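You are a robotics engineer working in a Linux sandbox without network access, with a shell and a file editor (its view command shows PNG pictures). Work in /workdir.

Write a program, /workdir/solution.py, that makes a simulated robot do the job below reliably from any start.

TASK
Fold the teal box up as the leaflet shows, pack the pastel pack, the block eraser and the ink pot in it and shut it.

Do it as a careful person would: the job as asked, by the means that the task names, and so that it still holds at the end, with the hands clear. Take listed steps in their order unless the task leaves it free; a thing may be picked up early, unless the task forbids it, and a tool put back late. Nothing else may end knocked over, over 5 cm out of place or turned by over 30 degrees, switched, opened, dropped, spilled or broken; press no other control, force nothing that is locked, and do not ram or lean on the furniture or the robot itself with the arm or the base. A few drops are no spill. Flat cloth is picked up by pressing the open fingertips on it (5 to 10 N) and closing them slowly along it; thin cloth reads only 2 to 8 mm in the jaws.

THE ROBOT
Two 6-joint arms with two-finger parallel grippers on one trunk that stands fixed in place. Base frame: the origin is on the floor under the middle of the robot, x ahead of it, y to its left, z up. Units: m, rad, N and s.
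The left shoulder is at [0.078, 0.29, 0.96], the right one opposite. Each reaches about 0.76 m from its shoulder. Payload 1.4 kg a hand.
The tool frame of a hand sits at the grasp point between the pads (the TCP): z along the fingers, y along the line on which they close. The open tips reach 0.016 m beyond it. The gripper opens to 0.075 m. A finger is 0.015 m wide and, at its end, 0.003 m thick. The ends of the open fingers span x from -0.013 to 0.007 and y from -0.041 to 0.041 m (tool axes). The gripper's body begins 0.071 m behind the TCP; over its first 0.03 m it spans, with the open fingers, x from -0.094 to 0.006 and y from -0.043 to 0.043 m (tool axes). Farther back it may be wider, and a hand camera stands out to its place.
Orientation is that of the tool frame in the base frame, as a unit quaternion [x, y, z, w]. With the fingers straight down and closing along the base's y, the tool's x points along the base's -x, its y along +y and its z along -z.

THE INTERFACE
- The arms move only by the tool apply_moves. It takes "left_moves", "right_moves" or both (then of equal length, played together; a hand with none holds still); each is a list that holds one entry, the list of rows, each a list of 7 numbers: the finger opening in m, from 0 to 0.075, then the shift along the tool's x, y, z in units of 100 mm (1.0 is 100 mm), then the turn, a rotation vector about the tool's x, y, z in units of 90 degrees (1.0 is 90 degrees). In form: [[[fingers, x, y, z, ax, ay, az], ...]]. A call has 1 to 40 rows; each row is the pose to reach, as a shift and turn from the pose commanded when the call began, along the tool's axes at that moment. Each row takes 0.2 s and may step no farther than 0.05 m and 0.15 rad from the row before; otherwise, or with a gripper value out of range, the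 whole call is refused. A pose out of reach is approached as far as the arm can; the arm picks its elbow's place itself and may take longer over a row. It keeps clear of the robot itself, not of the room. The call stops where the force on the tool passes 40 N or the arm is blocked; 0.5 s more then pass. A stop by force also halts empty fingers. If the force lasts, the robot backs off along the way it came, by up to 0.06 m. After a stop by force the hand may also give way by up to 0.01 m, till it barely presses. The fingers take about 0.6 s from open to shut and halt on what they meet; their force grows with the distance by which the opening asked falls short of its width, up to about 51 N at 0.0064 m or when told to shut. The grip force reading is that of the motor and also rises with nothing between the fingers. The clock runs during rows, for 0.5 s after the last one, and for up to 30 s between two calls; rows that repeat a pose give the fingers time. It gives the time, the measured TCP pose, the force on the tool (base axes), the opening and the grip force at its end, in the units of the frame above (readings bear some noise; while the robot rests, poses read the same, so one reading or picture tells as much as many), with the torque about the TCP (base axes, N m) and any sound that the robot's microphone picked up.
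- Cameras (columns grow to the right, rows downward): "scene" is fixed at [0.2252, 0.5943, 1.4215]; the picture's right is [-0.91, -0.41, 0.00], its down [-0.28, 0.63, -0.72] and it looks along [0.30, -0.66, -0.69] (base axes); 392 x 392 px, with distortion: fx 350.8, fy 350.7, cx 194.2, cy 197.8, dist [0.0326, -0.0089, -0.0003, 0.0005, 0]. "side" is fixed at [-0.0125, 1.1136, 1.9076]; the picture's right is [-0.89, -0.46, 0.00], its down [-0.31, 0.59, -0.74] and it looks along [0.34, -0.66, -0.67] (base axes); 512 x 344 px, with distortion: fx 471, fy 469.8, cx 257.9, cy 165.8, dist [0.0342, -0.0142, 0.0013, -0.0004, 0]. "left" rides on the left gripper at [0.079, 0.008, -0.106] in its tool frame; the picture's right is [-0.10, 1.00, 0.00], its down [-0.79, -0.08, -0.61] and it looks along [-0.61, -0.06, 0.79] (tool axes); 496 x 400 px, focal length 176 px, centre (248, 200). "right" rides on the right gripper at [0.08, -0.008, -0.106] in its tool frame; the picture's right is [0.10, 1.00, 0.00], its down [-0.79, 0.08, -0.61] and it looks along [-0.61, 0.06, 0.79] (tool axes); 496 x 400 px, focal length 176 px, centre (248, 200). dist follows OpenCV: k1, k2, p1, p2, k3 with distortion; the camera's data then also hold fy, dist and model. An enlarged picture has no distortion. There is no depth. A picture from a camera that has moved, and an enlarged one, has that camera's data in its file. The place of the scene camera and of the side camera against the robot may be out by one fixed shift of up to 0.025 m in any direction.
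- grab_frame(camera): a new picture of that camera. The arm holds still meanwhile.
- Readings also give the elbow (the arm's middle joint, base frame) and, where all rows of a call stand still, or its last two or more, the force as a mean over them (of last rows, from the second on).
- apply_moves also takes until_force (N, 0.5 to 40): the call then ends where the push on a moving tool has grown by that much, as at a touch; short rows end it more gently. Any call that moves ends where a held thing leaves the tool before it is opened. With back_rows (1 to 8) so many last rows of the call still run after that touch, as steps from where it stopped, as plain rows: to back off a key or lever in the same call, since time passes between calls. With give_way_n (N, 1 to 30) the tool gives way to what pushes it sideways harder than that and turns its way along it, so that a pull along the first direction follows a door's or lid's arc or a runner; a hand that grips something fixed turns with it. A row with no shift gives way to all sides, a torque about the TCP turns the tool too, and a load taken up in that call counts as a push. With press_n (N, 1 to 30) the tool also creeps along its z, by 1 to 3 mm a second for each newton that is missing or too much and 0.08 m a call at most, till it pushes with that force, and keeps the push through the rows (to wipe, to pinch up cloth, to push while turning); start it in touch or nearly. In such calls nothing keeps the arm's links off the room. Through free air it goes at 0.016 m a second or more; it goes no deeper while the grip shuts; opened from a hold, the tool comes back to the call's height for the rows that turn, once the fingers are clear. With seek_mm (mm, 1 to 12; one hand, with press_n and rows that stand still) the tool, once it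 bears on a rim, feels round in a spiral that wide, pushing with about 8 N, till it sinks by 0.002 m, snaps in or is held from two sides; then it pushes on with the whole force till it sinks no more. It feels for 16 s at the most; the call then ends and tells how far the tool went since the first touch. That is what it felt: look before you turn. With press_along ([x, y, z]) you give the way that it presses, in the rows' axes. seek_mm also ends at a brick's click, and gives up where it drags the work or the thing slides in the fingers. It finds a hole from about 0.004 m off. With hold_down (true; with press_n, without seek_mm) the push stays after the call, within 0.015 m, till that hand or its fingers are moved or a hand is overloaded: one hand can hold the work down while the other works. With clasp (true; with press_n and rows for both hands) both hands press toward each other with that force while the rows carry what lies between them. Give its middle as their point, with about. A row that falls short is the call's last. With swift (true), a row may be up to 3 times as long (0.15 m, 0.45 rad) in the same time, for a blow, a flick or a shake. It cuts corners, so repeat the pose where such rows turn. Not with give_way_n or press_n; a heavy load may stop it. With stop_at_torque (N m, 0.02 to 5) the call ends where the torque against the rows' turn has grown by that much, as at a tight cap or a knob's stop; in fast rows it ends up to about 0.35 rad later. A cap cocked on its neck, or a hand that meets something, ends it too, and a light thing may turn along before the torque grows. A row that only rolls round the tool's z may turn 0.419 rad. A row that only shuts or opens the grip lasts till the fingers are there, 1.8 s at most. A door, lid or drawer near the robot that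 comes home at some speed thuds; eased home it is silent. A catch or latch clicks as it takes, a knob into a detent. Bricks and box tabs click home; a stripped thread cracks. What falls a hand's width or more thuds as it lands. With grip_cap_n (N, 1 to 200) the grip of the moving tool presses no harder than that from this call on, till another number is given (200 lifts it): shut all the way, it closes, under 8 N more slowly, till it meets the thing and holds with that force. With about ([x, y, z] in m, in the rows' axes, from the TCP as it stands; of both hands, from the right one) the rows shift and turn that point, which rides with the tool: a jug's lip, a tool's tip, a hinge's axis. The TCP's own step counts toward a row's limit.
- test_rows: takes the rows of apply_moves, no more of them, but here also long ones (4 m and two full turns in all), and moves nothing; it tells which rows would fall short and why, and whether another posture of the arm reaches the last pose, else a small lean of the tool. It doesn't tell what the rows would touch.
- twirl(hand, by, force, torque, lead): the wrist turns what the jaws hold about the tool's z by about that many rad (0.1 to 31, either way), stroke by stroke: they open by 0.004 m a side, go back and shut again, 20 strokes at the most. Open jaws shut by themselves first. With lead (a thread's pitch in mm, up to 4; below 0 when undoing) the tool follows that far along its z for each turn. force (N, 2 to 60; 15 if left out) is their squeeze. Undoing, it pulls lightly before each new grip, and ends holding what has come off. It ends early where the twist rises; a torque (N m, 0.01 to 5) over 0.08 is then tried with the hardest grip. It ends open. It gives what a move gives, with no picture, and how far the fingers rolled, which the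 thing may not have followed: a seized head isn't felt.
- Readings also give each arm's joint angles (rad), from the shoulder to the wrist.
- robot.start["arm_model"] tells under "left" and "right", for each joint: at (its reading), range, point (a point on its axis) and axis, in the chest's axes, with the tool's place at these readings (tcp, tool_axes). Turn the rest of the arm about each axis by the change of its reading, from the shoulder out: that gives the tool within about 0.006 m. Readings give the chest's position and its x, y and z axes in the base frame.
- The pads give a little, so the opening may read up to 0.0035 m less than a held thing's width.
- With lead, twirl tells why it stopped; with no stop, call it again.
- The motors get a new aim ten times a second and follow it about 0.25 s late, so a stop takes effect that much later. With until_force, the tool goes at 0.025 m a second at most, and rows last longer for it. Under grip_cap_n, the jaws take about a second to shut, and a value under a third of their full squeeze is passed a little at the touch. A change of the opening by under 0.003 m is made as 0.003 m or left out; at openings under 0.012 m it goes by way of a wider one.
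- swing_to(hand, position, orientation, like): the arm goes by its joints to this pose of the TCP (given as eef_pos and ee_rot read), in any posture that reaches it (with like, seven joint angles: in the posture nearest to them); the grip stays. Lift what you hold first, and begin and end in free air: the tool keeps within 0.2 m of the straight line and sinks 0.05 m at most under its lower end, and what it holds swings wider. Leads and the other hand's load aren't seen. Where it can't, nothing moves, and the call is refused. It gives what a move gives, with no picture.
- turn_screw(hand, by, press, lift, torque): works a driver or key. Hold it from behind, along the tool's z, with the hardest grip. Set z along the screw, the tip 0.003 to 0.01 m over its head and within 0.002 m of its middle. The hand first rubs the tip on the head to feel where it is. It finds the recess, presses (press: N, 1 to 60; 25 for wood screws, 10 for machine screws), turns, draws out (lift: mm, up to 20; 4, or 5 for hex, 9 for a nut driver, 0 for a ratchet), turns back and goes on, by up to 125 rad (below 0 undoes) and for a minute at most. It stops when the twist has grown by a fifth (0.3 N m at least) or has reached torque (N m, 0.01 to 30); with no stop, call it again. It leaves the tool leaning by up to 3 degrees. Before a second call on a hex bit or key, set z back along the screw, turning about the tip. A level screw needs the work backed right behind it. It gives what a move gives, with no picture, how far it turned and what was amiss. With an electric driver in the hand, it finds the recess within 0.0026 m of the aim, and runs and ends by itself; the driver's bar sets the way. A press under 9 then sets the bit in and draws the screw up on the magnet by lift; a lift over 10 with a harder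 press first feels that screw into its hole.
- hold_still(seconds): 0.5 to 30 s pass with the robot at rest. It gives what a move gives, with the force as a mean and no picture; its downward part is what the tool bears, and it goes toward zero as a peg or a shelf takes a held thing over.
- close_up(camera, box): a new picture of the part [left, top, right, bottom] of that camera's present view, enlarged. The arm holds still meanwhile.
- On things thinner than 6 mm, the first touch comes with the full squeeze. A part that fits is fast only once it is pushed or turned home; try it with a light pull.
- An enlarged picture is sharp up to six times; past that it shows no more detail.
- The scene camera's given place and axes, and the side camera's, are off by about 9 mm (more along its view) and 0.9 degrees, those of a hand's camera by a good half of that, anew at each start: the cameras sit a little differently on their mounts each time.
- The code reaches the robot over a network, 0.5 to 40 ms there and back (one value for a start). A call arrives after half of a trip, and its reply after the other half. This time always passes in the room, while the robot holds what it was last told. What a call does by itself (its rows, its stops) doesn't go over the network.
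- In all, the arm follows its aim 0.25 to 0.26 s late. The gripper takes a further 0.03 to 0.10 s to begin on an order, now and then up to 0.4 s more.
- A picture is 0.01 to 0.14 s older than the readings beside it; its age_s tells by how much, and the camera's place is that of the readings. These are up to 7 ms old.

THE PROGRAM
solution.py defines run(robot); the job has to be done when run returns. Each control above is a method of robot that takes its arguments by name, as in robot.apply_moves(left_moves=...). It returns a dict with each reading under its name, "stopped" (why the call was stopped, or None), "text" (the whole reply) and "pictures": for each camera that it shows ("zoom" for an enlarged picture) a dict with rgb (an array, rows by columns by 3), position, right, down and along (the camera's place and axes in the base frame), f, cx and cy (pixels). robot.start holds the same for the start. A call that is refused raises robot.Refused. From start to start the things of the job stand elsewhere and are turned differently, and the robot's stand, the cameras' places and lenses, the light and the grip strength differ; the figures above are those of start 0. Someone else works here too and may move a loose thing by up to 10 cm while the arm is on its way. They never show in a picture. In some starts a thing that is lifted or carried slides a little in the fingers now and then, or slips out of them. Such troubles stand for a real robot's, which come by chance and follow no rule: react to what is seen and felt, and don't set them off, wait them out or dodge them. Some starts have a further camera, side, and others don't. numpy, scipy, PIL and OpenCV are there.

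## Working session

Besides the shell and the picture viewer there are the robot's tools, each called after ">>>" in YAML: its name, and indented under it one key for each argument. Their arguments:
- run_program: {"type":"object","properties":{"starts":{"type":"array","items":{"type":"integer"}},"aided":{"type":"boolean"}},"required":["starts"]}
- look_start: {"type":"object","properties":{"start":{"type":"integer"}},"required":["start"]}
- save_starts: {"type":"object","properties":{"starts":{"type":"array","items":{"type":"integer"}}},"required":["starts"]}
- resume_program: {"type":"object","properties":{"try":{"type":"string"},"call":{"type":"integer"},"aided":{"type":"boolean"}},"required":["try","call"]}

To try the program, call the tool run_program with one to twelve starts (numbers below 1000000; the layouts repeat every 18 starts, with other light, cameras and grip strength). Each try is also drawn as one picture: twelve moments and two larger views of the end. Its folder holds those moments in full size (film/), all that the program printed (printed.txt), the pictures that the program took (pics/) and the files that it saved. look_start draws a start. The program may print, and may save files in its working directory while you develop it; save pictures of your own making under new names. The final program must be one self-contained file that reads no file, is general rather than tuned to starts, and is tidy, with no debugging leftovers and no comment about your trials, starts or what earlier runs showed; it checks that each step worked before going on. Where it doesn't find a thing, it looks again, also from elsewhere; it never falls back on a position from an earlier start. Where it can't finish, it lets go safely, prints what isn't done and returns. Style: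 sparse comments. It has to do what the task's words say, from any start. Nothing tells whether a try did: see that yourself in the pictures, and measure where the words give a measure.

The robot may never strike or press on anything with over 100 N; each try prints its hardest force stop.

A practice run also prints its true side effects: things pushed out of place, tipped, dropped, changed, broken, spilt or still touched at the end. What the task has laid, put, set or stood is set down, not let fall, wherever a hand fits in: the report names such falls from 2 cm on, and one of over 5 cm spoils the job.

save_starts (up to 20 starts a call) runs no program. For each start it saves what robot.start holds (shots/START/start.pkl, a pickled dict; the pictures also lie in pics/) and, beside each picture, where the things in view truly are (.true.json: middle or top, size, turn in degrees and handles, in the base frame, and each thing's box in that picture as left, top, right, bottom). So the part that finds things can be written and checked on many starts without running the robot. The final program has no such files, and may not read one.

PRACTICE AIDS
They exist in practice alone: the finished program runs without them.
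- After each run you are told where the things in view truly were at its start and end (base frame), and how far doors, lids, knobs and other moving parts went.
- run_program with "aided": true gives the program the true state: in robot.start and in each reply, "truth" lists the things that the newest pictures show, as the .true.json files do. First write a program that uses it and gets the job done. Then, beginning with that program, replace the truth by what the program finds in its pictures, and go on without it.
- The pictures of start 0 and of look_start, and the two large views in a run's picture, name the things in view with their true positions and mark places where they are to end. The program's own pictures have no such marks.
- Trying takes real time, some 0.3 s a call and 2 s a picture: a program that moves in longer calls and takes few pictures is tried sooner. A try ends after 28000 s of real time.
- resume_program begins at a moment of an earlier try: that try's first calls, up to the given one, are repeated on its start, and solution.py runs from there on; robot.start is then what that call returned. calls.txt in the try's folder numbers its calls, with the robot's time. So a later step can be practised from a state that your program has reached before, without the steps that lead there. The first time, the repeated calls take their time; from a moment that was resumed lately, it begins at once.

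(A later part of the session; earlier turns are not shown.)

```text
truly, at the start (base frame, m): teal box middle [0.493, 0.11, 0.742], turned 109.0 degrees; pastel pack middle [0.267, -0.105, 0.748], turned -75.0 degrees; teal box inside top [0.491, 0.11, 0.743], turned 109.0 degrees; block eraser middle [0.416, -0.108, 0.748], turned -75.0 degrees; ink pot middle [0.491, -0.092, 0.755], turned -27.0 degrees; teal box right back ear middle [0.372, 0.198, 0.742], turned to 0.0 degrees (shut 90.0, open 0.0); teal box right lid wing middle [0.296, 0.161, 0.742], turned to 0.0 degrees (shut 90.0, open 0.0); teal box right side middle [0.452, 0.227, 0.742], turned to -0.0 degrees (shut 90.0, open 0.0); teal box back wall middle [0.412, 0.082, 0.742], turned to -0.0 degrees (shut 90.0, open 0.0); teal box lid middle [0.336, 0.056, 0.742], turned to 0.1 degrees (shut 90.0, open 0.0); teal box left lid wing middle [0.37, -0.052, 0.742], turned to 0.0 degrees (shut 90.0, open 0.0); teal box lid flap middle [0.264, 0.031, 0.742], turned to -0.0 degrees (shut 90.0, open 0.0); teal box right front ear middle [0.535, 0.255, 0.742], turned to -0.0 degrees (shut 90.0, open 0.0); folded red t-shirt middle [0.395, 0.42, 0.771], turned -89.0 degrees; teal box left back ear middle [0.453, -0.034, 0.742], turned to 0.0 degrees (shut 90.0, open 0.0); teal box front wall middle [0.574, 0.139, 0.742], turned to -0.1 degrees (shut 90.0, open 0.0)
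truly, at the end (base frame, m): teal box middle [0.355, 0.103, 0.741], turned -87.0 degrees; pastel pack middle [0.358, 0.055, 0.751], turned -12.0 degrees; teal box inside top [0.357, 0.103, 0.743], turned -87.0 degrees; block eraser middle [0.385, 0.133, 0.751], turned -12.0 degrees; ink pot middle [0.335, 0.141, 0.758], turned 6.0 degrees; folded red t-shirt middle [0.395, 0.42, 0.771], turned -89.0 degrees; folded red t-shirt middle [0.405, 0.424, 0.75], turned -91.0 degrees; teal box left lid wing middle [0.355, 0.2, 0.769], turned to 89.0 degrees (shut 90.0, open 0.0); teal box left side middle [0.35, 0.205, 0.763], turned to 89.2 degrees (shut 90.0, open 0.0); teal box left front ear middle [0.291, 0.175, 0.763], turned to 89.5 degrees (shut 90.0, open 0.0); teal box left back ear middle [0.412, 0.183, 0.763], turned to 89.3 degrees (shut 90.0, open 0.0); teal box wall top middle [0.294, 0.1, 0.785], turned to 85.2 degrees (shut 90.0, open 0.0); teal box lid middle [0.362, 0.103, 0.785], turned to 92.6 degrees (shut 90.0, open 0.0); teal box lid flap middle [0.302, 0.1, 0.768], turned to 86.8 degrees (shut 90.0, open 0.0); teal box inner wall middle [0.298, 0.1, 0.764], turned to 93.8 degrees (shut 90.0, open 0.0); teal box front wall middle [0.291, 0.1, 0.763], turned to 89.3 degrees (shut 90.0, open 0.0)
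truly, parts that move: teal box right back ear turns from 90 (shut) to 0 (open) degrees: 0 at the start, -1.2 to 147.6 on the way, 89.3 at the end; teal box right lid wing turns from 90 (shut) to 0 (open) degrees: 0 at the start, 0 to 163.9 on the way, 97.2 at the end; teal box right side turns from 90 (shut) to 0 (open) degrees: -0 at the start, -0 to 134.8 on the way, 89 at the end; teal box back wall turns from 90 (shut) to 0 (open) degrees: -0 at the start, -0.4 to 90.6 on the way, 87 at the end; teal box lid turns from 90 (shut) to 0 (open) degrees: 0.1 at the start, -0.6 to 92.6 on the way, 92.6 at the end; teal box left lid wing turns from 90 (shut) to 0 (open) degrees: 0 at the start, 0 to 149.8 on the way, 89 at the end; teal box lid flap turns from 90 (shut) to 0 (open) degrees: -0 at the start, -0 to 117.7 on the way, 86.8 at the end; teal box right front ear turns from 90 (shut) to 0 (open) degrees: -0 at the start, -1.2 to 145.7 on the way, 89.5 at the end

start 9: the program ran to its end; ended at 1528 s after 673 calls; force stops 0; side effects: none; picture: runs/059_start9/film.png
truly, at the start (base frame, m): teal box middle [0.346, -0.006, 0.741], turned -104.0 degrees; pastel pack middle [0.305, -0.228, 0.748], turned -155.0 degrees; teal box inside top [0.348, -0.007, 0.743], turned -104.0 degrees; block eraser middle [0.383, -0.197, 0.748], turned -40.0 degrees; ink pot middle [0.463, -0.232, 0.755], turned -175.0 degrees; teal box front wall middle [0.263, 0.014, 0.741], turned to -0.0 degrees (shut 90.0, open 0.0); teal box wall top middle [0.239, 0.02, 0.741], turned to -0.0 degrees (shut 90.0, open 0.0); teal box inner wall middle [0.215, 0.026, 0.741], turned to -0.0 degrees (shut 90.0, open 0.0); teal box left front ear middle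 [0.29, 0.134, 0.741], turned to -0.0 degrees (shut 90.0, open 0.0); teal box left side middle [0.376, 0.113, 0.741], turned to 0.0 degrees (shut 90.0, open 0.0); teal box right front ear middle [0.231, -0.105, 0.741], turned to -0.0 degrees (shut 90.0, open 0.0); teal box right side middle [0.317, -0.126, 0.741], turned to 0.0 degrees (shut 90.0, open 0.0); teal box back wall middle [0.429, -0.027, 0.741], turned to -0.0 degrees (shut 90.0, open 0.0); teal box right back ear middle [0.399, -0.146, 0.741], turned to 0.0 degrees (shut 90.0, open 0.0); teal box left back ear middle [0.458, 0.093, 0.741], turned to 0.0 degrees (shut 90.0, open 0.0); teal box right lid wing middle [0.483, -0.156, 0.741], turned to 0.0 degrees (shut 90.0, open 0.0)
truly, at the end (base frame, m): teal box middle [0.378, 0.099, 0.741], turned -91.0 degrees; pastel pack middle [0.38, 0.056, 0.751], turned 165.0 degrees; teal box inside top [0.38, 0.099, 0.743], turned -91.0 degrees; block eraser middle [0.402, 0.126, 0.751], turned 73.0 degrees; ink pot middle [0.356, 0.139, 0.758], turned 179.0 degrees; teal box left front ear middle [0.319, 0.175, 0.764], turned to 89.5 degrees (shut 90.0, open 0.0); teal box wall top middle [0.317, 0.1, 0.785], turned to 84.2 degrees (shut 90.0, open 0.0); teal box left side middle [0.38, 0.201, 0.763], turned to 88.9 degrees (shut 90.0, open 0.0); teal box inner wall middle [0.321, 0.1, 0.764], turned to 94.8 degrees (shut 90.0, open 0.0); teal box front wall middle [0.314, 0.1, 0.763], turned to 89.3 degrees (shut 90.0, open 0.0); teal box left back ear middle [0.443, 0.176, 0.763], turned to 84.8 degrees (shut 90.0, open 0.0); teal box left lid wing middle [0.525, 0.194, 0.811], turned to 88.7 degrees (shut 90.0, open 0.0); folded red t-shirt middle [0.445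, 0.323, 0.771], turned -88.0 degrees; teal box right front ear middle [0.316, 0.025, 0.764], turned to 89.5 degrees (shut 90.0, open 0.0); teal box back wall middle [0.461, 0.098, 0.753], turned to 33.5 degrees (shut 90.0, open 0.0); folded red t-shirt middle [0.455, 0.327, 0.75], turned -91.0 degrees
truly, parts that move: teal box front wall turns from 90 (shut) to 0 (open) degrees: -0 at the start, -0 to 91.5 on the way, 89.3 at the end; teal box wall top turns from 90 (shut) to 0 (open) degrees: -0 at the start, -0 to 95.7 on the way, 84.2 at the end; teal box inner wall turns from 90 (shut) to 0 (open) degrees: -0 at the start, -0 to 111.1 on the way, 94.8 at the end; teal box left front ear turns from 90 (shut) to 0 (open) degrees: -0 at the start, -0.6 to 146.3 on the way, 89.5 at the end; teal box left side turns from 90 (shut) to 0 (open) degrees: 0 at the start, 0 to 134.5 on the way, 88.9 at the end; teal box right front ear turns from 90 (shut) to 0 (open) degrees: -0 at the start, -1.8 to 145.9 on the way, 89.5 at the end; teal box right side turns from 90 (shut) to 0 (open) degrees: 0 at the start, 0 to 135.2 on the way, 88.8 at the end; teal box back wall turns from 90 (shut) to 0 (open) degrees: -0 at the start, -2.2 to 89.3 on the way, 33.5 at the end

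start 10: the program ran to its end; ended at 991 s after 502 calls; force stops 0; side effects: none; picture: runs/059_start10/film.png
truly, at the start (base frame, m): teal box middle [0.465, 0.128, 0.741], turned -80.0 degrees; pastel pack middle [0.355, -0.076, 0.748], turned 88.0 degrees; teal box inside top [0.467, 0.128, 0.743], turned -80.0 degrees; block eraser middle [0.487, -0.122, 0.748], turned 38.0 degrees; ink pot middle [0.608, -0.138, 0.755], turned -144.0 degrees; teal box inner wall middle [0.332, 0.105, 0.741], turned to 0.0 degrees (shut 90.0, open 0.0); teal box wall top middle [0.356, 0.109, 0.741], turned to -0.0 degrees (shut 90.0, open 0.0); teal box front wall middle [0.381, 0.113, 0.741], turned to -0.0 degrees (shut 90.0, open 0.0); teal box left front ear middle [0.358, 0.234, 0.741], turned to -0.0 degrees (shut 90.0, open 0.0); teal box right front ear middle [0.4, -0.008, 0.741], turned to -0.0 degrees (shut 90.0, open 0.0); teal box left side middle [0.444, 0.249, 0.741], turned to 0.0 degrees (shut 90.0, open 0.0); teal box right side middle [0.487, 0.007, 0.741], turned to 0.0 degrees (shut 90.0, open 0.0); teal box back wall middle [0.55, 0.143, 0.741], turned to -0.0 degrees (shut 90.0, open 0.0); teal box left back ear middle [0.528, 0.264, 0.741], turned to 0.0 degrees (shut 90.0, open 0.0); teal box right back ear middle [0.57, 0.022, 0.741], turned to 0.0 degrees (shut 90.0, open 0.0); folded red t-shirt middle [0.495, 0.421, 0.771], turned -89.0 degrees
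truly, at the end (base frame, m): teal box middle [0.343, 0.11, 0.741], turned -88.0 degrees; pastel pack middle [0.345, 0.062, 0.751], turned 167.0 degrees; teal box inside top [0.345, 0.11, 0.743], turned -88.0 degrees; block eraser middle [0.375, 0.139, 0.751], turned -14.0 degrees; ink pot middle [0.329, 0.161, 0.758], turned -161.0 degrees; teal box left lid wing middle [0.344, 0.207, 0.77], turned to 88.9 degrees (shut 90.0, open 0.0); teal box left side middle [0.34, 0.211, 0.763], turned to 89.3 degrees (shut 90.0, open 0.0); teal box left front ear middle [0.28, 0.182, 0.763], turned to 89.5 degrees (shut 90.0, open 0.0); folded red t-shirt middle [0.495, 0.421, 0.771], turned -89.0 degrees; folded red t-shirt middle [0.505, 0.425, 0.75], turned -91.0 degrees; teal box left back ear middle [0.402, 0.189, 0.763], turned to 89.3 degrees (shut 90.0, open 0.0); teal box wall top middle [0.282, 0.108, 0.785], turned to 86.9 degrees (shut 90.0, open 0.0); teal box lid middle [0.35, 0.11, 0.786], turned to 91.9 degrees (shut 90.0, open 0.0); teal box lid flap middle [0.291, 0.108, 0.77], turned to 87.4 degrees (shut 90.0, open 0.0); teal box inner wall middle [0.286, 0.108, 0.764], turned to 92.1 degrees (shut 90.0, open 0.0); teal box front wall middle [0.279, 0.108, 0.763], turned to 89.3 degrees (shut 90.0, open 0.0)
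truly, parts that move: teal box inner wall turns from 90 (shut) to 0 (open) degrees: 0 at the start, -0.1 to 110 on the way, 92.1 at the end; teal box wall top turns from 90 (shut) to 0 (open) degrees: -0 at the start, -0 to 97.9 on the way, 86.9 at the end; teal box front wall turns from 90 (shut) to 0 (open) degrees: -0 at the start, -0 to 91.5 on the way, 89.3 at the end; teal box left front ear turns from 90 (shut) to 0 (open) degrees: -0 at the start, -0 to 145.4 on the way, 89.5 at the end; teal box right front ear turns from 90 (shut) to 0 (open) degrees: -0 at the start, -2.2 to 146.1 on the way, 89.5 at the end; teal box left side turns from 90 (shut) to 0 (open) degrees: 0 at the start, 0 to 133.1 on the way, 89.3 at the end; teal box right side turns from 90 (shut) to 0 (open) degrees: 0 at the start, 0 to 135.4 on the way, 89.7 at the end; teal box back wall turns from 90 (shut) to 0 (open) degrees: -0 at the start, -0.4 to 90.6 on the way, 86.9 at the end

start 11: the program ran to its end; ended at 1000 s after 484 calls; force stops 0; side effects: none; picture: runs/059_start11/film.png
truly, at the start (base frame, m): teal box middle [0.314, 0.078, 0.741], turned -88.0 degrees; pastel pack middle [0.311, -0.136, 0.748], turned -70.0 degrees; teal box inside top [0.316, 0.078, 0.743], turned -88.0 degrees; block eraser middle [0.223, -0.132, 0.748], turned -16.0 degrees; ink pot middle [0.503, -0.103, 0.755], turned -67.0 degrees; teal box left back ear middle [0.395, 0.204, 0.741], turned to 0.0 degrees (shut 90.0, open 0.0); teal box left side middle [0.31, 0.201, 0.741], turned to 0.0 degrees (shut 90.0, open 0.0); teal box back wall middle [0.4, 0.081, 0.741], turned to -0.0 degrees (shut 90.0, open 0.0); teal box left lid wing middle [0.479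, 0.196, 0.741], turned to 0.0 degrees (shut 90.0, open 0.0); teal box left front ear middle [0.222, 0.198, 0.741], turned to -0.0 degrees (shut 90.0, open 0.0); teal box right side middle [0.318, -0.045, 0.741], turned to 0.0 degrees (shut 90.0, open 0.0); teal box lid middle [0.48, 0.083, 0.741], turned to -0.0 degrees (shut 90.0, open 0.0); teal box right back ear middle [0.403, -0.042, 0.741], turned to 0.0 degrees (shut 90.0, open 0.0); teal box front wall middle [0.228, 0.075, 0.741], turned to -0.0 degrees (shut 90.0, open 0.0); teal box wall top middle [0.204, 0.075, 0.741], turned to -0.0 degrees (shut 90.0, open 0.0); teal box right front ear middle [0.23, -0.048, 0.741], turned to -0.0 degrees (shut 90.0, open 0.0)
truly, at the end (base frame, m): teal box middle [0.366, 0.093, 0.741], turned -89.0 degrees; pastel pack middle [0.369, 0.05, 0.751], turned -13.0 degrees; teal box inside top [0.368, 0.093, 0.743], turned -89.0 degrees; block eraser middle [0.387, 0.123, 0.751], turned -14.0 degrees; ink pot middle [0.344, 0.141, 0.758], turned -74.0 degrees; folded red t-shirt middle [0.395, 0.42, 0.771], turned -89.0 degrees; folded red t-shirt middle [0.405, 0.424, 0.75], turned -91.0 degrees; teal box left lid wing middle [0.368, 0.191, 0.771], turned to 89.2 degrees (shut 90.0, open 0.0); teal box left side middle [0.364, 0.195, 0.763], turned to 89.1 degrees (shut 90.0, open 0.0); teal box left front ear middle [0.304, 0.167, 0.763], turned to 89.5 degrees (shut 90.0, open 0.0); teal box left back ear middle [0.425, 0.172, 0.763], turned to 89.3 degrees (shut 90.0, open 0.0); teal box wall top middle [0.305, 0.092, 0.785], turned to 85.2 degrees (shut 90.0, open 0.0); teal box lid middle [0.373, 0.094, 0.786], turned to 91.2 degrees (shut 90.0, open 0.0);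 teal box lid flap middle [0.313, 0.092, 0.771], turned to 87.9 degrees (shut 90.0, open 0.0); teal box inner wall middle [0.309, 0.092, 0.764], turned to 93.8 degrees (shut 90.0, open 0.0); teal box front wall middle [0.302, 0.092, 0.763], turned to 89.3 degrees (shut 90.0, open 0.0)
truly, parts that move: teal box left back ear turns from 90 (shut) to 0 (open) degrees: 0 at the start, -0.6 to 146.6 on the way, 89.3 at the end; teal box left side turns from 90 (shut) to 0 (open) degrees: 0 at the start, 0 to 134.4 on the way, 89.1 at the end; teal box back wall turns from 90 (shut) to 0 (open) degrees: -0 at the start, -0.6 to 90.6 on the way, 86.9 at the end; teal box left lid wing turns from 90 (shut) to 0 (open) degrees: 0 at the start, 0 to 149.9 on the way, 89.2 at the end; teal box left front ear turns from 90 (shut) to 0 (open) degrees: -0 at the start, -0.6 to 144.7 on the way, 89.5 at the end; teal box right side turns from 90 (shut) to 0 (open) degrees: 0 at the start, 0 to 135.9 on the way, 88.9 at the end; teal box lid turns from 90 (shut) to 0 (open) degrees: -0 at the start, -0.9 to 91.2 on the way, 91.2 at the end; teal box right back ear turns from 90 (shut) to 0 (open) degrees: 0 at the start, -3.1 to 147.7 on the way, 89.3 at the end

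start 12: the program ran to its end; ended at 500 s after 234 calls; force stops 0; side effects: shirts was pushed out of place; picture: runs/059_start12/film.png
truly, at the start (base frame, m): teal box middle [0.433, 0.058, 0.742], turned 87.0 degrees; pastel pack middle [0.268, -0.112, 0.748], turned 77.0 degrees; teal box inside top [0.432, 0.058, 0.743], turned 87.0 degrees; block eraser middle [0.353, -0.169, 0.748], turned 7.0 degrees; ink pot middle [0.378, -0.236, 0.755], turned 95.0 degrees; teal box lid middle [0.267, 0.068, 0.742], turned to 0.1 degrees (shut 90.0, open 0.0); teal box lid flap middle [0.191, 0.073, 0.742], turned to -0.0 degrees (shut 90.0, open 0.0); teal box back wall middle [0.348, 0.063, 0.742], turned to -0.0 degrees (shut 90.0, open 0.0); teal box left lid wing middle [0.258, -0.045, 0.742], turned to 0.0 degrees (shut 90.0, open 0.0); teal box right lid wing middle [0.272, 0.181, 0.742], turned to 0.0 degrees (shut 90.0, open 0.0); teal box left back ear middle [0.341, -0.06, 0.742], turned to 0.0 degrees (shut 90.0, open 0.0); teal box right back ear middle [0.356, 0.186, 0.742], turned to 0.0 degrees (shut 90.0, open 0.0); teal box left side middle [0.426, -0.065, 0.742], turned to -0.0 degrees (shut 90.0, open 0.0); teal box right side middle [0.441, 0.181, 0.742], turned to -0.0 degrees (shut 90.0, open 0.0); teal box front wall middle [0.519, 0.053, 0.742], turned to -0.1 degrees (shut 90.0, open 0.0); folded red t-shirt middle [0.345, 0.32, 0.771], turned -89.0 degrees
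truly, at the end (base frame, m): teal box middle [0.331, 0.116, 0.742], turned -92.0 degrees; pastel pack middle [0.268, -0.115, 0.748], turned 78.0 degrees; teal box inside top [0.333, 0.116, 0.743], turned -92.0 degrees; block eraser middle [0.353, -0.169, 0.748], turned 7.0 degrees; ink pot middle [0.378, -0.236, 0.755], turned 95.0 degrees; folded red t-shirt middle [0.211, 0.398, 0.771], turned -149.0 degrees; folded red t-shirt middle [0.214, 0.387, 0.75], turned -152.0 degrees; teal box left front ear middle [0.246, 0.225, 0.763], turned to -1.2 degrees (shut 90.0, open 0.0); teal box left side middle [0.334, 0.221, 0.763], turned to 80.1 degrees (shut 90.0, open 0.0); painting t-shirt middle [0.417, 0.574, 0.766], its own corners (two of the hem, then the upper outer ends) [[0.435, 0.566, 0.741], [0.401, 0.625, 0.741], [0.379, 0.661, 0.745], [0.483, 0.501, 0.741]], the middle of its top edge [0.417, 0.689, 0.741], 24% lying open; teal box left back ear middle [0.419, 0.219, 0.762], turned to -1.2 degrees (shut 90.0, open 0.0); teal box front wall middle [0.245, 0.119, 0.742], turned to 0.7 degrees (shut 90.0, open 0.0); teal box wall top middle [0.22, 0.12, 0.742], turned to 1.2 degrees (shut 90.0, open 0.0); teal box left lid wing middle [0.503, 0.224, 0.742], turned to 0.0 degrees (shut 90.0, open 0.0); teal box inner wall middle [0.196, 0.12, 0.743], turned to 1.0 degrees (shut 90.0, open 0.0); teal box back wall middle [0.417, 0.114, 0.742], turned to 0.0 degrees (shut 90.0, open 0.0)
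truly, parts that move: teal box lid turns from 90 (shut) to 0 (open) degrees: 0.1 at the start, -0.1 to 0.2 on the way, -0 at the end; teal box lid flap turns from 90 (shut) to 0 (open) degrees: -0 at the start, -0 to -0 on the way, 0 at the end; teal box back wall turns from 90 (shut) to 0 (open) degrees: -0 at the start, -0.6 to 0.1 on the way, 0 at the end; teal box left lid wing turns from 90 (shut) to 0 (open) degrees: 0 at the start, 0 to 0 on the way, 0 at the end; teal box right lid wing turns from 90 (shut) to 0 (open) degrees: 0 at the start, 0 to 0 on the way, 0 at the end; teal box left back ear turns from 90 (shut) to 0 (open) degrees: 0 at the start, -2.2 to 0 on the way, -1.2 at the end; teal box right back ear turns from 90 (shut) to 0 (open) degrees: 0 at the start, 0 to 146.9 on the way, 85.3 at the end; teal box left side turns from 90 (shut) to 0 (open) degrees: -0 at the start, -0 to 135.4 on the way, 80.1 at the end

start 13: the program ran to its end; ended at 967 s after 477 calls; force stops 0; side effects: none; picture: runs/059_start13/film.png
truly, at the start (base frame, m): teal box middle [0.392, 0.167, 0.742], turned -108.0 degrees; pastel pack middle [0.302, -0.051, 0.748], turned 155.0 degrees; teal box inside top [0.394, 0.166, 0.743], turned -108.0 degrees; block eraser middle [0.578, -0.058, 0.748], turned -28.0 degrees; ink pot middle [0.397, -0.092, 0.755], turned 95.0 degrees; teal box front wall middle [0.311, 0.193, 0.742], turned to -0.1 degrees (shut 90.0, open 0.0); teal box wall top middle [0.287, 0.201, 0.742], turned to 0.0 degrees (shut 90.0, open 0.0); teal box inner wall middle [0.264, 0.209, 0.742], turned to 0.0 degrees (shut 90.0, open 0.0); teal box left front ear middle [0.347, 0.311, 0.742], turned to -0.0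 degrees (shut 90.0, open 0.0); teal box left side middle [0.431, 0.284, 0.742], turned to -0.0 degrees (shut 90.0, open 0.0); teal box right front ear middle [0.27, 0.077, 0.742], turned to -0.0 degrees (shut 90.0, open 0.0); teal box back wall middle [0.474, 0.14, 0.742], turned to -0.0 degrees (shut 90.0, open 0.0); teal box right side middle [0.354, 0.05, 0.742], turned to -0.0 degrees (shut 90.0, open 0.0); teal box left back ear middle [0.511, 0.257, 0.742], turned to 0.0 degrees (shut 90.0, open 0.0); folded red t-shirt middle [0.395, 0.42, 0.771], turned -89.0 degrees; teal box right back ear middle [0.435, 0.023, 0.742], turned to 0.0 degrees (shut 90.0, open 0.0)
truly, at the end (base frame, m): teal box middle [0.353, 0.11, 0.741], turned -91.0 degrees; pastel pack middle [0.351, 0.062, 0.751], turned 164.0 degrees; teal box inside top [0.355, 0.11, 0.743], turned -91.0 degrees; block eraser middle [0.367, 0.132, 0.751], turned -61.0 degrees; ink pot middle [0.325, 0.165, 0.758], turned 88.0 degrees; folded red t-shirt middle [0.395, 0.42, 0.771], turned -89.0 degrees; folded red t-shirt middle [0.405, 0.424, 0.75], turned -91.0 degrees; teal box left lid wing middle [0.359, 0.207, 0.769], turned to 91.8 degrees (shut 90.0, open 0.0); teal box left side middle [0.355, 0.212, 0.763], turned to 89.3 degrees (shut 90.0, open 0.0); teal box left front ear middle [0.294, 0.186, 0.763], turned to 89.5 degrees (shut 90.0, open 0.0); teal box left back ear middle [0.416, 0.187, 0.763], turned to 89.3 degrees (shut 90.0, open 0.0); teal box wall top middle [0.292, 0.111, 0.785], turned to 86.0 degrees (shut 90.0, open 0.0); teal box lid middle [0.361, 0.11, 0.785], turned to 92.3 degrees (shut 90.0, open 0.0); teal box lid flap middle [0.301, 0.111, 0.769], turned to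 87.1 degrees (shut 90.0, open 0.0); teal box inner wall middle [0.296, 0.111, 0.764], turned to 93.0 degrees (shut 90.0, open 0.0); teal box front wall middle [0.289, 0.111, 0.763], turned to 89.3 degrees (shut 90.0, open 0.0)
truly, parts that move: teal box front wall turns from 90 (shut) to 0 (open) degrees: -0.1 at the start, -0.1 to 91.5 on the way, 89.3 at the end; teal box wall top turns from 90 (shut) to 0 (open) degrees: 0 at the start, 0 to 97.7 on the way, 86 at the end; teal box inner wall turns from 90 (shut) to 0 (open) degrees: 0 at the start, 0 to 109.9 on the way, 93 at the end; teal box left front ear turns from 90 (shut) to 0 (open) degrees: -0 at the start, -17.4 to 147.3 on the way, 89.5 at the end; teal box left side turns from 90 (shut) to 0 (open) degrees: -0 at the start, -0 to 142.2 on the way, 89.3 at the end; teal box right front ear turns from 90 (shut) to 0 (open) degrees: -0 at the start, -1.2 to 146.4 on the way, 89.5 at the end; teal box back wall turns from 90 (shut) to 0 (open) degrees: -0 at the start, -0.7 to 90.6 on the way, 87 at the end; teal box right side turns from 90 (shut) to 0 (open) degrees: -0 at the start, -0 to 134.8 on the way, 89 at the end
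```

```bash
cd /workdir; cp -r src tmp/src_bak_059; cat dev/lg.sh; for s in 1 2 3 4 5 6 8 9 10 11 12 13; do echo "== $s"; grep -E "^(!!|TROUBLE|Traceback|   >>)" runs/059_start$s/log.txt | grep -v "heard" | cut -c1-170 | head -14; done
```

```text
#!/bin/bash
# lg.sh run start [from-mark] : terse log
f=/workdir/runs/$1_start$2/log.txt
if [ -n "$3" ]; then sed -n "/^MARK $3/,\$p" $f; else cat $f; fi | grep -v -E '^[0-9]+ look [lr] [0-9]+ (0\.[789][0-9]|1\.00) \| $' | grep -v -E '^(lift|0 spot)' | sed -E "s/ (top|inner) 89\([0-9]+\)//g" | grep -v -E "^[0-9]+ look [lr] [0-9]+ (0\.[789][0-9]|1\.00)( [LR]BE [0-9]+\([0-9]+\))* \| $" | cut -c1-${W:-190}
== 1
   >> 84 stopped in row 24 (right hand): the held thing left the tool; the commanded pose is now the measured one
   >> 85 stopped in row 7 (right hand): the held thing left the tool; the commanded pose is now the measured one
   >> 86 stopped in row 2 (right hand): the held thing left the tool; the commanded pose is now the measured one
   >> 87 stopped in row 2 (right hand): the held thing left the tool; the commanded pose is now the measured one
   >> 90 stopped in row 4 (right hand): the held thing left the tool; the commanded pose is now the measured one
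TROUBLE could not fold in the right wing 346 
== 2
   >> 349 stopped in row 8 (left hand): the held thing left the tool; the commanded pose is now the measured one
   >> 353 stopped in row 4 (left hand): the held thing left the tool; the commanded pose is now the measured one
   >> 414 stopped in row 11 (right hand): the held thing left the tool; the commanded pose is now the measured one
TROUBLE could not pack the things 507 
== 3
   >> 323 stopped in row 8 (left hand): the held thing left the tool; the commanded pose is now the measured one
   >> 324 stopped in row 1 (left hand): the held thing left the tool; the commanded pose is now the measured one
   >> 330 stopped in row 1 (left hand): the held thing left the tool; the commanded pose is now the measured one
== 4
   >> 347 stopped in row 3 (right hand): the arm was blocked; the commanded pose is now the measured one
   >> 418 stopped in row 8 (left hand): the held thing left the tool; the commanded pose is now the measured one
   >> 424 stopped in row 6 (left hand): the held thing left the tool; the commanded pose is now the measured one
TROUBLE could not pack the things 569 
== 5
   >> 411 stopped in row 8 (left hand): the held thing left the tool; the commanded pose is now the measured one
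   >> 417 stopped in row 1 (left hand): the held thing left the tool; the commanded pose is now the measured one
== 6
   >> 16 stopped in row 3 (left hand): the arm was blocked; the commanded pose is now the measured one
   >> 343 stopped in row 8 (left hand): the held thing left the tool; the commanded pose is now the measured one
   >> 347 stopped in row 3 (left hand): the held thing left the tool; the commanded pose is now the measured one
== 8
   >> 341 stopped in row 8 (left hand): the held thing left the tool; the commanded pose is now the measured one
   >> 347 stopped in row 6 (left hand): the held thing left the tool; the commanded pose is now the measured one
== 9
   >> 338 stopped in row 8 (left hand): the held thing left the tool; the commanded pose is now the measured one
   >> 339 stopped in row 1 (left hand): the held thing left the tool; the commanded pose is now the measured one
   >> 345 stopped in row 4 (left hand): the held thing left the tool; the commanded pose is now the measured one
TROUBLE could not shut the lid 673 
== 10
   >> 275 stopped in row 3 (right hand): the arm was blocked; the commanded pose is now the measured one
   >> 378 stopped in row 8 (left hand): the held thing left the tool; the commanded pose is now the measured one
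   >> 384 stopped in row 4 (left hand): the held thing left the tool; the commanded pose is now the measured one
   >> 484 stopped in row 8 (right hand): the held thing left the tool; the commanded pose is now the measured one
== 11
   >> 363 stopped in row 8 (left hand): the held thing left the tool; the commanded pose is now the measured one
   >> 369 stopped in row 4 (left hand): the held thing left the tool; the commanded pose is now the measured one
== 12
   >> 105 right hand out of reach, approached as far as the arm can: row 3 (row 3: the arm would meet the robot's body; short by 0.007 m and 0.0 rad)
   >> 122 right hand out of reach, approached as far as the arm can: row 3 (row 3: the arm would meet the robot's body; short by 0.007 m and 0.0 rad)
   >> 140 right hand out of reach, approached as far as the arm can: row 3 (row 3: the arm would meet the robot's body; short by 0.004 m and 0.0 rad)
   >> 157 right hand out of reach, approached as far as the arm can: row 3 (row 3: the arm would meet the robot's body; short by 0.007 m and 0.0 rad)
   >> 174 right hand out of reach, approached as far as the arm can: row 3 (row 3: the arm would meet the robot's body; short by 0.006 m and 0.0 rad)
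   >> 191 right hand out of reach, approached as far as the arm can: row 3 (row 3: the arm would meet the robot's body; short by 0.007 m and 0.0 rad)
   >> 208 right hand out of reach, approached as far as the arm can: row 3 (row 3: the arm would meet the robot's body; short by 0.01 m and 0.0 rad)
   >> 225 right hand out of reach, approached as far as the arm can: row 3 (row 3: the arm would meet the robot's body; short by 0.008 m and 0.0 rad)
TROUBLE could not fold in the right front ear 234 
== 13
   >> 88 stopped in row 23 (right hand): the held thing left the tool; the commanded pose is now the measured one
   >> 139 stopped in row 6 (left hand): the held thing left the tool; the commanded pose is now the measured one
   >> 364 stopped in row 8 (left hand): the held thing left the tool; the commanded pose is now the measured one
   >> 370 stopped in row 4 (left hand): the held thing left the tool; the commanded pose is now the measured one
```

```bash
cd /workdir && for s in 1 2 3 4 5 6 8 9 10 11 12 13; do echo "== $s: $(grep -E '^(lift|pry)' runs/059_start$s/log.txt | awk '/^lift/{n=$2 " " $3 " p" $5} /^pry/{printf "%s:%s(%d) | ", n, $NF, NF-1}')"; done
```

```text
== 1: left side p0:128/23/56(7) | right side p0:118/3/10(7) | left wing p0:153/29/11(8) | right wing p9:140/15/0(5) | right wing p9:147/48/0(5) | right wing p9:152/34/0(3) | right wing p9:142/65/0(7) | right wing p9:141/16/0(5) | right wing p9:146/33/0(5) | right wing p9:150/39/0(4) | right wing p9:151/39/0(5) | 
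== 2: left side p0:130/23/10(8) | right side p0:133/48/36(8) | left wing p0:147/42/46(9) | right wing p9:151/46/1(6) | right wing p9:146/54/2(6) | right wing p9:36/-0/29(9) | 
== 3: left side p0:49/-2/45(7) | right side p0:93/8/88(9) | left wing p0:143/29/48(8) | right wing p9:39/0/29(9) | 
== 4: left side p0:42/0/36(8) | right side p0:57/4/48(8) | left wing p0:43/0/37(7) | 
== 5: left side p0:43/1/41(6) | right side p0:36/1/30(9) | left wing p0:92/4/83(8) | right wing p9:144/48/1(5) | right wing p9:29/-1/22(9) | right wing p9:131/14/123(8) | 
== 6: right side p0:136/33/9(8) | left wing p0:134/8/9(5) | right wing p6:31/-1/24(9) | 
== 8: right side p0:49/1/44(7) | left side p0:134/34/45(9) | left wing p0:51/-0/48(6) | right wing p9:45/0/36(8) | 
== 9: left side p0:42/1/35(7) | right side p0:113/15/44(8) | left wing p0:34/-1/26(9) | right wing p3:45/-0/36(7) | 
== 10: left side p0:49/1/45(6) | right side p0:136/38/7(8) | right side p0:45/-0/43(5) | left wing p0:146/17/11(5) | right wing p9:44/0/38(7) | 
== 11: left side p0:41/0/40(5) | right side p0:41/2/32(8) | left wing p0:49/0/40(8) | right wing p9:149/45/0(4) | right wing p9:96/-10/0(2) | right wing p9:150/37/0(3) | right wing p9:149/49/0(6) | right wing p9:151/38/1(4) | right wing p9:40/0/31(7) | 
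== 12: left side p0:43/1/37(7) | right side p0:40/0/34(7) | 
== 13: right side p0:134/70/34(8) | left side p0:41/3/35(6) | left wing p0:51/3/46(7) | right wing p12:33/-0/20(9) | right wing p12:34/-1/27(9) | 
```

```bash
cd /workdir && for s in 1 2 3 4 5 6 8 9 10 11 13; do echo "== $s"; awk '/^lift/{n=$2 " " $3 " p" $5} / edge /{e=$3 " " $4 " " $5} /^pry/{ if (n ~ /wing/) print n, e, $0}' runs/059_start$s/log.txt | cut -c1-200; done
```

```text
== 1
left wing p0 l@160,124,-2 e-2,-3,-2 f0,-11,0 pry -1/-0/3 8/-1/9 8/-1/10 9/-1/10 15/-1/15 17/-1/16 21/-1/20 153/29/11
right wing p9 r@161,-123,-1 e-1,4,-1 f1,11,1 pry 4/-0/6 10/-0/9 11/-1/9 13/-0/11 140/15/0
right wing p9 r@161,-123,0 e-1,4,0 f0,11,0 pry 10/-0/9 15/-0/11 15/-0/11 17/-1/12 147/48/0
right wing p9 r@161,-124,-1 e-1,4,-1 f0,11,0 pry 12/-0/12 18/-0/14 152/34/0
right wing p9 r@161,-125,-1 e-1,3,-1 f0,11,1 pry 3/-0/4 6/-0/5 9/-0/7 10/-0/7 16/-0/12 19/-1/14 142/65/0
right wing p9 r@161,-124,0 e-1,4,0 f0,11,0 pry 5/-0/5 17/-0/13 17/-0/13 19/-0/14 141/16/0
right wing p9 r@160,-123,0 e-2,4,0 f0,11,0 pry 8/-0/8 15/0/11 15/-0/11 18/-0/13 146/33/0
right wing p9 r@163,-123,0 e1,4,0 f0,11,0 pry 9/0/8 14/0/10 17/0/12 150/39/0
right wing p9 r@159,-124,0 e-3,4,0 f1,11,0 pry 6/-0/6 12/-0/9 13/-0/9 19/-0/13 151/39/0
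== 2
left wing p0 l@161,124,-3 e-1,-4,-3 f0,-11,0 pry -4/-0/2 -1/-1/4 7/-1/10 8/-1/10 13/-1/14 16/-1/16 20/-1/18 37/-1/32 147/42/46
right wing p9 r@161,-124,1 e-1,4,1 f0,11,-1 pry 8/-0/7 16/-0/12 16/-1/12 21/-0/15 21/-0/16 151/46/1
right wing p9 r@158,-124,0 e-4,3,0 f1,11,-1 pry 12/-1/11 14/-1/12 16/-1/13 19/-1/14 26/-1/18 146/54/2
right wing p9 r@159,-124,0 e-3,4,0 f1,11,0 pry 0/-0/4 13/-1/14 20/-1/18 21/-0/19 26/-1/22 30/-0/26 30/-0/26 31/-0/26 36/-0/29
== 3
left wing p0 l@161,124,-5 e-1,-3,-5 f0,-11,2 pry -9/-1/2 -4/-1/6 3/-2/10 4/-2/11 8/-2/14 9/-2/15 31/-2/31 143/29/48
right wing p9 r@160,-124,1 e-2,4,1 f1,11,0 pry 7/-1/6 11/-1/8 12/-1/9 15/-1/12 20/-1/14 20/-1/14 26/-1/19 27/-1/19 39/0/29
== 4
left wing p0 l@163,125,-1 e1,-2,-1 f0,-11,0 pry 6/-0/7 7/-0/8 13/-0/12 13/-1/12 17/-1/15 23/-1/20 43/0/37
== 5
left wing p0 l@162,125,-2 e0,-2,-2 f0,-11,1 pry 5/-1/9 6/-1/10 9/-1/12 19/-1/19 31/-1/29 35/-1/32 36/-1/33 92/4/83
right wing p9 r@157,-125,-1 e-5,3,-1 f0,11,1 pry 8/-1/10 12/-1/11 13/-1/12 16/-1/14 144/48/1
right wing p9 r@159,-124,0 e-3,3,0 f1,11,0 pry -1/-1/2 5/-1/6 7/-1/7 10/-1/8 16/-1/12 20/-1/16 21/-1/17 28/-1/21 29/-1/22
right wing p9 r@158,-124,-1 e-4,4,-1 f1,11,1 pry -4/-0/6 4/-1/11 13/-1/17 17/-2/20 17/-2/21 19/-2/21 26/-2/26 131/14/123
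== 6
left wing p0 l@161,123,-2 e-1,-4,-2 f0,-10,1 pry 4/-1/8 6/-1/8 9/-1/10 11/-1/11 134/8/9
right wing p6 r@160,-124,0 e-2,3,0 f0,11,0 pry 7/-1/8 9/-1/8 15/-0/12 15/-0/13 20/-0/16 20/-1/16 25/-1/20 28/-0/22 31/-1/24
== 8
left wing p0 l@161,126,-2 e-1,-1,-2 f0,-11,1 pry 5/0/9 8/-1/12 11/-1/14 17/-1/19 32/-1/31 51/-0/48
right wing p9 r@158,-123,0 e-4,4,0 f0,11,1 pry 7/-1/9 20/-0/17 20/-0/17 26/-0/21 29/-0/24 30/-0/25 34/-0/27 45/0/36
== 9
left wing p0 l@163,122,-1 e1,-5,-1 f0,-10,0 pry 3/-1/5 9/-1/7 9/-1/8 14/-1/11 15/-1/12 16/-1/12 22/-1/17 33/-0/26 34/-1/26
right wing p3 r@161,-123,-1 e-1,5,-1 f0,10,0 pry 13/-1/12 15/-1/12 25/-0/20 25/-0/20 30/-0/24 39/0/31 45/-0/36
== 10
left wing p0 l@164,125,-2 e2,-3,-2 f0,-11,1 pry 7/-1/10 8/-1/11 11/-1/13 20/-1/20 146/17/11
right wing p9 r@163,-124,1 e1,3,1 f0,11,0 pry 9/-0/10 18/-0/17 19/-0/18 21/-0/18 26/-0/22 30/-0/26 44/0/38
== 11
left wing p0 l@161,123,-2 e-1,-4,-2 f0,-11,1 pry -2/-0/1 5/-1/6 8/-1/9 10/-1/10 12/-1/11 22/-1/18 35/-0/29 49/0/40
right wing p9 r@159,-124,1 e-3,4,1 f1,11,-1 pry 13/-0/9 18/0/12 21/1/14 149/45/0
right wing p9 r@160,-123,1 e-2,4,1 f1,10,-1 pry 10/0/6 96/-10/0
right wing p9 r@159,-124,0 e-3,4,0 f0,10,0 pry 11/-0/10 19/0/14 150/37/0
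right wing p9 r@161,-123,0 e-1,5,0 f1,11,0 pry 4/-0/4 10/-0/8 11/-0/8 20/0/14 20/-0/14 149/49/0
right wing p9 r@159,-123,0 e-3,4,0 f1,11,0 pry 3/-1/3 15/-0/12 21/0/16 151/38/1
right wing p9 r@161,-123,2 e-1,5,2 f1,11,0 pry 19/0/15 21/0/15 26/1/19 26/1/19 29/0/20 39/1/29 40/0/31
== 13
left wing p0 l@163,129,3 e1,2,3 f0,-12,-1 pry 8/0/3 10/0/4 13/1/7 17/1/11 23/1/17 26/1/20 51/3/46
right wing p12 r@155,-123,2 e-7,4,2 f2,11,-2 pry 12/-1/7 18/-1/10 17/-0/10 18/-0/11 18/-0/11 21/-1/12 23/-1/13 24/-1/14 33/-0/20
right wing p12 r@159,-124,1 e-3,4,1 f1,11,-1 pry 9/-1/11 11/-1/11 20/-1/17 21/-1/18 27/-1/22 26/-1/23 28/-1/23 30/-1/24 34/-1/27
```

```bash
cd /workdir && cat src/c_arm.py
```

```text
# ---------------------------------------------------------------- the arms

JOINTS = [0, 1, 3, 4, 5, 6]
STIFFNESS = vec(80, 80, 80, 10, 10, 10)
FRICTION = vec(3.5, 20, 11, 14, 12, 10) / 1e3
JOLT = vec(8, 12, 18, 25, 25, 20) / 1e3
STRETCHED = 0.38
TIP = 0.016
HULL = np.r_[lattice((-94, 6), (-50, 50), (-71, -110)), lattice((-80, -8), (-36, 36), (-160, -220)),
             lattice((60, 100), (-22, 22), (-90, -130))] / 1e3
BALLS = np.array([(x, y, -90, 30) for x in (-70, -20) for y in (-28, 28)] + [
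    (-45, 0, -185, 42), (-45, 0, -50, 25), (-15, 0, -45, 22), (-10, 0, -10, 16), (35, 0, -120, 18), (80, 0, -108, 26)]) / 1e3
EASE = dict(push=ZERO, bias=np.zeros(6))


def backed(pose, depth=0.035):
    p, R = pose
    return p - depth * R[:, 2], R


def raised(pose, height):
    return pose[0] + height * UP, pose[1]


def trail(poses, **options):
    return [dict(p=p, R=R, **options) for p, R in poses]


def spare(points, pose, gap):
    """How far a hand, with its fingertips at this pose, keeps from some points."""
    x, y, z = ((points - pose[0]) @ pose[1]).T
    fingers = z, x - 0.007, (1.3 * z - x - 0.005) / 1.64, -x - 0.097, abs(y) - gap / 2 - 0.003 + 0.28 * z.clip(-0.09)
    body, camera = (z + 0.087, abs(x + 0.044) - 0.053, abs(y) - 0.07), (z + 0.1, abs(x - 0.05) - 0.05, abs(y) - 0.025)
    return min(np.max(part, 0).min() for part in (fingers, body, camera))


class Chain:
    """One arm's kinematics."""

    def __init__(self, model, chest):
        self.rest, self.limits, self.point, self.axis = (
            np.array(model[key])[JOINTS] for key in ('at', 'range', 'point', 'axis'))
        self.point += chest
        self.limits[2, 0] = STRETCHED
        self.axis /= norm(self.axis)[:, None]
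        self.tcp = np.array(model['tcp']) + chest
        self.tool = Rotation.from_matrix(np.array(model['tool_axes']).T).as_matrix()

    def joints(self, q):
        """The TCP's place and axes, and each joint's."""
        R, t, points, axes = np.eye(3), ZERO, [], []
        for point, axis, angle in zip(self.point, self.axis, np.degrees(q - self.rest)):
            points.append(R @ point + t)
            axes.append(R @ axis)
            R = R @ turn(axis, angle)
            t = points[-1] - R @ point
        return R @ self.tcp + t, R @ self.tool, np.array(points), np.array(axes)

    def forward(self, q):
        """The TCP's place, axes and Jacobian."""
        p, R, points, axes = self.joints(q)
        return p, R, np.c_[np.cross(axes, p - points), axes].T

    def balls(self, q):
        """Centres and radii of balls that cover the forearm and the hand."""
        p, R, points, axes = self.joints(q)
        motor = points[4] + 0.045 * axes[4] * np.sign(axes[4] @ (points[4] - points[3]))
        arm = np.r_[np.linspace(points[2], points[3], 6), points[4:], [motor]]
        return np.r_[arm, p + BALLS[:, :3] @ R.T], np.r_[np.full(len(arm), 0.042), BALLS[:, 3]]

    def inverse(self, p, R, q, margin):
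        weight = vec(1, 1, 1, 0.2, 0.2, 0.2)
        for _ in range(25):
            at, axes, J = self.forward(q)
            miss = np.r_[p - at, rotvec(R @ axes.T)] * weight
            if norm(miss) < 2e-5:
                break
            J = J * weight[:, None]
            step = J.T @ np.linalg.solve(J @ J.T + 1e-4 * np.eye(6), miss)
            q, before = np.clip(q + step * min(1, 0.6 / abs(step).max()), *(self.limits + [margin, -margin]).T), q
            if abs(q - before).max() < 1e-5:
                break
        return q if norm(miss) < 1e-3 else None


class Hand:
    """One arm. Its soft joints are led by the load and the friction they have to overcome."""

    def __init__(self, cell, name, start):
        self.cell, self.name, self.side = cell, name, 1 if name == 'left' else -1
        self.chain = Chain(start['arm_model'][name], np.array(start['chest position']))
        self.read(start)
        self.finger, self.gap, self.grip, self.adrift = 0, self.opening, None, True
        self.resume()
        self.mount = np.linalg.inv(self.sent) @ View(start['pictures'][name]).pose
        self.looked_from = np.zeros(9)

    def read(self, reply):
        R = Rotation.from_quat(reply[self.name + '_ee_rot']).as_matrix()
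        self.tool = frame(R, reply[self.name + '_eef_pos'])
        self.q = np.array(reply[self.name + '_joint angles'])[JOINTS]
        exact = self.chain.inverse(self.tool[:3, 3], R, self.q, -0.1)
        self.q = self.q if exact is None else exact
        self.opening = reply[self.name + '_opening']

    def resume(self):
        """Starts afresh from where the hand is."""
        self.sent, self.told, self.aim = self.tool, self.q, self.q
        self.way, self.bias, self.push = np.zeros(6), np.zeros(6), ZERO

    def point(self, gap):
        """The working point: between the fingertips, or the inner face of one."""
        return vec(0, self.finger * gap / 2, TIP)

    def place(self, q, gap):
        p, R, J = self.chain.forward(q + self.cell.offset(self))
        T = np.linalg.inv(self.cell.box())
        lever = R @ self.point(gap)
        J = np.r_[T[:3, :3] @ (J[:3] + np.cross(J[3:].T, lever).T), T[:3, :3] @ J[3:]]
        return apply(T, p + lever), T[:3, :3] @ R, J

    @property
    def at(self):
        return self.place(self.q, self.opening)[0]

    @property
    def goal(self):
        return self.place(self.aim, self.gap)[:2]

    def solve(self, p, R, gap=0, near=None, margin=0.04):
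        box, offset = self.cell.box(), self.cell.offset(self)
        p, R = apply(box, p - R @ self.point(gap)), box[:3, :3] @ R
        if near is None:
            near = self.chain.rest.copy()
            near[5] = 0
            here, axes, J = self.chain.forward(near)
            shoulder = self.chain.point[0]
            swing = bearing(*(p - shoulder)[:2]) - bearing(*(here - shoulder)[:2])
            near[0] += np.radians(swing) * J[5, 0]
            near[5] = np.radians(wrap(bearing(*R[:2, 1]) - bearing(*axes[:2, 1]) - swing)) * J[5, 5]
        q = self.chain.inverse(p, R, near + offset, margin)
        return None if q is None else q - offset

    def command(self, gap, bias, push):
        """The joint angles and the opening to ask for, so that the hand gets to its aim and pushes there."""
        q = self.aim + self.way * FRICTION + bias + push @ self.place(self.aim, gap)[2][:3] / STIFFNESS
        return np.r_[np.clip(q, *(self.chain.limits + [0.02, -0.02]).T), gap if self.grip is None else self.grip]

    def rows_for(self, stop):
        p, R = self.goal
        to, axes = self.place(stop['q'], self.gap)[:2] if 'q' in stop else (stop.get('p', p), stop.get('R', R))
        return int(np.ceil(max(stop.get('rows', 1), norm(to - p) / stop.get('pace', 0.04),
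                               norm(rotvec(R.T @ axes)) / 0.135, abs(stop.get('gap', self.gap) - self.gap) / 0.026,
                               norm(stop.get('push', self.push) - self.push) / 4)))

    def expand(self, stop, count):
        """Joint commands that lead to a stop: p and R or q, gap, grip, bias and push."""
        (p, R), first, commands = self.goal, self.aim, []
        self.grip = stop.get('grip', self.grip)
        for t in np.arange(1, count + 1) / count:
            gap, bias, push = (old + t * (stop.get(key, old) - old)
                               for key, old in (('gap', self.gap), ('bias', self.bias), ('push', self.push)))
            if 'q' in stop:
                q = first + t * (stop['q'] - first)
            else:
                q = self.solve(p + t * (stop.get('p', p) - p), slerp(R, stop.get('R', R), t), gap, self.aim)
            if q is None:
                raise Trouble(f'the {self.name} hand does not reach')
            self.way, self.aim = np.clip(self.way + (q - self.aim) / 0.003, -1, 1), q
            commands.append(self.command(gap, bias, push))
        self.gap, self.bias, self.push = gap, bias, push
        return commands

    def strides(self, commands):
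        """How many rows each command needs."""
        poses = [self.chain.forward(c[:6]) for c in [self.told] + commands]
        return [int(max(norm(b[0] - a[0]) / 0.048, norm(rotvec(a[1].T @ b[1])) / 0.144)) + 1
                for a, b in zip(poses, poses[1:])]

    def rows(self, commands):
        back, rows = np.linalg.inv(self.sent), []
        for command in commands:
            p, R, _ = self.chain.forward(command[:6])
            self.sent, self.told = frame(R, p), command[:6]
            T = back @ self.sent
            rows.append([float(np.clip(command[6], 0, 0.075)), *(T[:3, 3] * 10).tolist(),
                         *(rotvec(T[:3, :3]) * 2 / np.pi).tolist()])
        return [rows]

    def go(self, *stops, **options):
        return self.cell.play({self: stops}, **options)

    def reaches(self, poses, gap=0, margin=0.1):
        """Whether the hand can come down to the first pose and go on through the others."""
        q = None
        for i, (p, R) in enumerate(poses):
            q = self.solve(p, R, gap, q, margin)
            if q is None or not self.clear(q) or self.apart(q) < 0.008 or i == 0 and self.above(p, R, gap, q, margin)[1] is None:
                return False
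        return True

    def hull(self, q):
        p, R, _ = self.chain.forward(q + self.cell.offset(self))
        return p + HULL @ R.T

    def clear(self, q):
        """Whether the hand's body keeps off the table and the robot's trunk."""
        p, R, _ = self.chain.forward(q)
        x, _, z = (p + HULL @ R.T).T
        return (self.hull(q)[:, 2] > self.cell.state[2] + 0.015).all() and ((x > 0.18) | (z > 0.875)).all()

    def apart(self, q):
        """The room left between this arm, at these joint angles, and the other."""
        other = self.cell.hands[-self.side]
        (a, r), (b, s) = (hand.chain.balls(at + self.cell.offset(hand)) for hand, at in ((self, q), (other, other.aim)))
        return (norm(a[:, None] - b) - r[:, None] - s).min()

    def above(self, p, R, gap, near, margin=0.04):
        """The lowest way out of a pose that clears the box."""
        rise = max(0, self.cell.height() + 0.03 - p[2])
        home = apply(np.linalg.inv(self.cell.box()), self.chain.point[0]) - p
        for share in 0, 0.3, 0.6, 1:
            up = p + rise * (UP + share * home * [1, 1, 0] / norm(home[:2]))
            q = self.solve(up, R, gap, near, margin)
            if q is not None:
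                break
        return up, q

    def release(self, gap):
        """Stops that take the load off, and only then open the fingers."""
        return [EASE, dict(rows=2)] * int(norm(self.push) > 3) + [dict(EASE, gap=gap, grip=None, rows=3)]

    def toward(self, end, step):
        """Stops that lead straight toward a place, as far as the arm reaches."""
        (p, R), q = self.goal, self.aim
        for to in np.linspace(p, end, int(norm(end - p) / step) + 2)[1:]:
            q = self.solve(to, R, self.gap, q)
            if q is None:
                return
            yield dict(q=q)

    def leave(self):
        """Stops that let go and lift the hand clear."""
        stops = [EASE] if self.grip is None else self.release(max(self.opening + 0.01, 0.02))
        return [*stops, *self.toward(self.above(*self.goal, self.gap, self.aim, 0.06)[0], 0.035)]

    def route(self, p, R, gap, finger=0):
        self.finger = finger
        q = self.solve(p, R, gap)
        q = None if q is None else self.above(p, R, gap, q)[1]
        if q is None:
            raise Trouble(f'the {self.name} hand does not reach')
        return self.leave() + [dict(q=q, gap=gap), dict(p=p, R=R, pace=0.03)]

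    def overhead(self, x, y):
        """The joint angles for a place high over the table, in the base frame."""
        back = np.linalg.inv(self.cell.box())
        poses = (self.solve(apply(back, vec(x, y, 0.98)), back[:3, :3] @ turn(V, -pitch) @ DOWN) for pitch in range(0, 60, 10))
        return next(q for q in poses if q is not None)

    def parked(self):
        return self.overhead(0.28, self.side * 0.4)

    def park(self):
        if norm(self.aim - self.parked()) > 0.3:
            self.go(*self.leave(), dict(q=self.parked()))
        if self.adrift:
            self.cell.anchor(self, self.parked())

    def settle(self, within=0.003):
        """Works the hand onto its goal in free air."""
        for _ in range(3):
            p, _, J = self.place(self.aim, self.opening)
            miss = self.aim - self.q
            log('  settle', self.name[0], '%.1f' % (norm(self.at - p) * 1e3), mm(miss), ints(self.way)) if D.verbose else 0  #D
            if norm(self.at - p) < within and abs(miss).max() < 0.04:
                return
            off = abs(miss) * np.maximum(norm(J[:3].T), 0.05) > within / 3
            self.bias = self.bias + 0.6 * miss * (off & (miss * self.way > 0))
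            self.way = np.where(off, np.sign(miss), self.way)
            self.go(dict(q=self.aim))

    def catch_up(self, free=None, gain=0.8):
        """Leans harder on the joints that trail; along the direction free, the goal gives way instead."""
        if free is not None:
            p, R = self.goal
            q = self.solve(p + free * ((self.at - p) @ free), R, self.gap, self.aim)
            self.aim = self.aim if q is None else q
        return np.clip(self.bias + gain * (self.aim - self.q), -2.5 * JOLT, 2.5 * JOLT)

    def feel(self):
        """The push that the working point exerts, from how far the joints are held back."""
        J = self.place(self.q, self.opening)[2]
        strain = (self.told - self.q - self.way * FRICTION) / JOLT
        return np.linalg.lstsq((J[:3] / STIFFNESS / JOLT).T, strain, rcond=None)[0]
```

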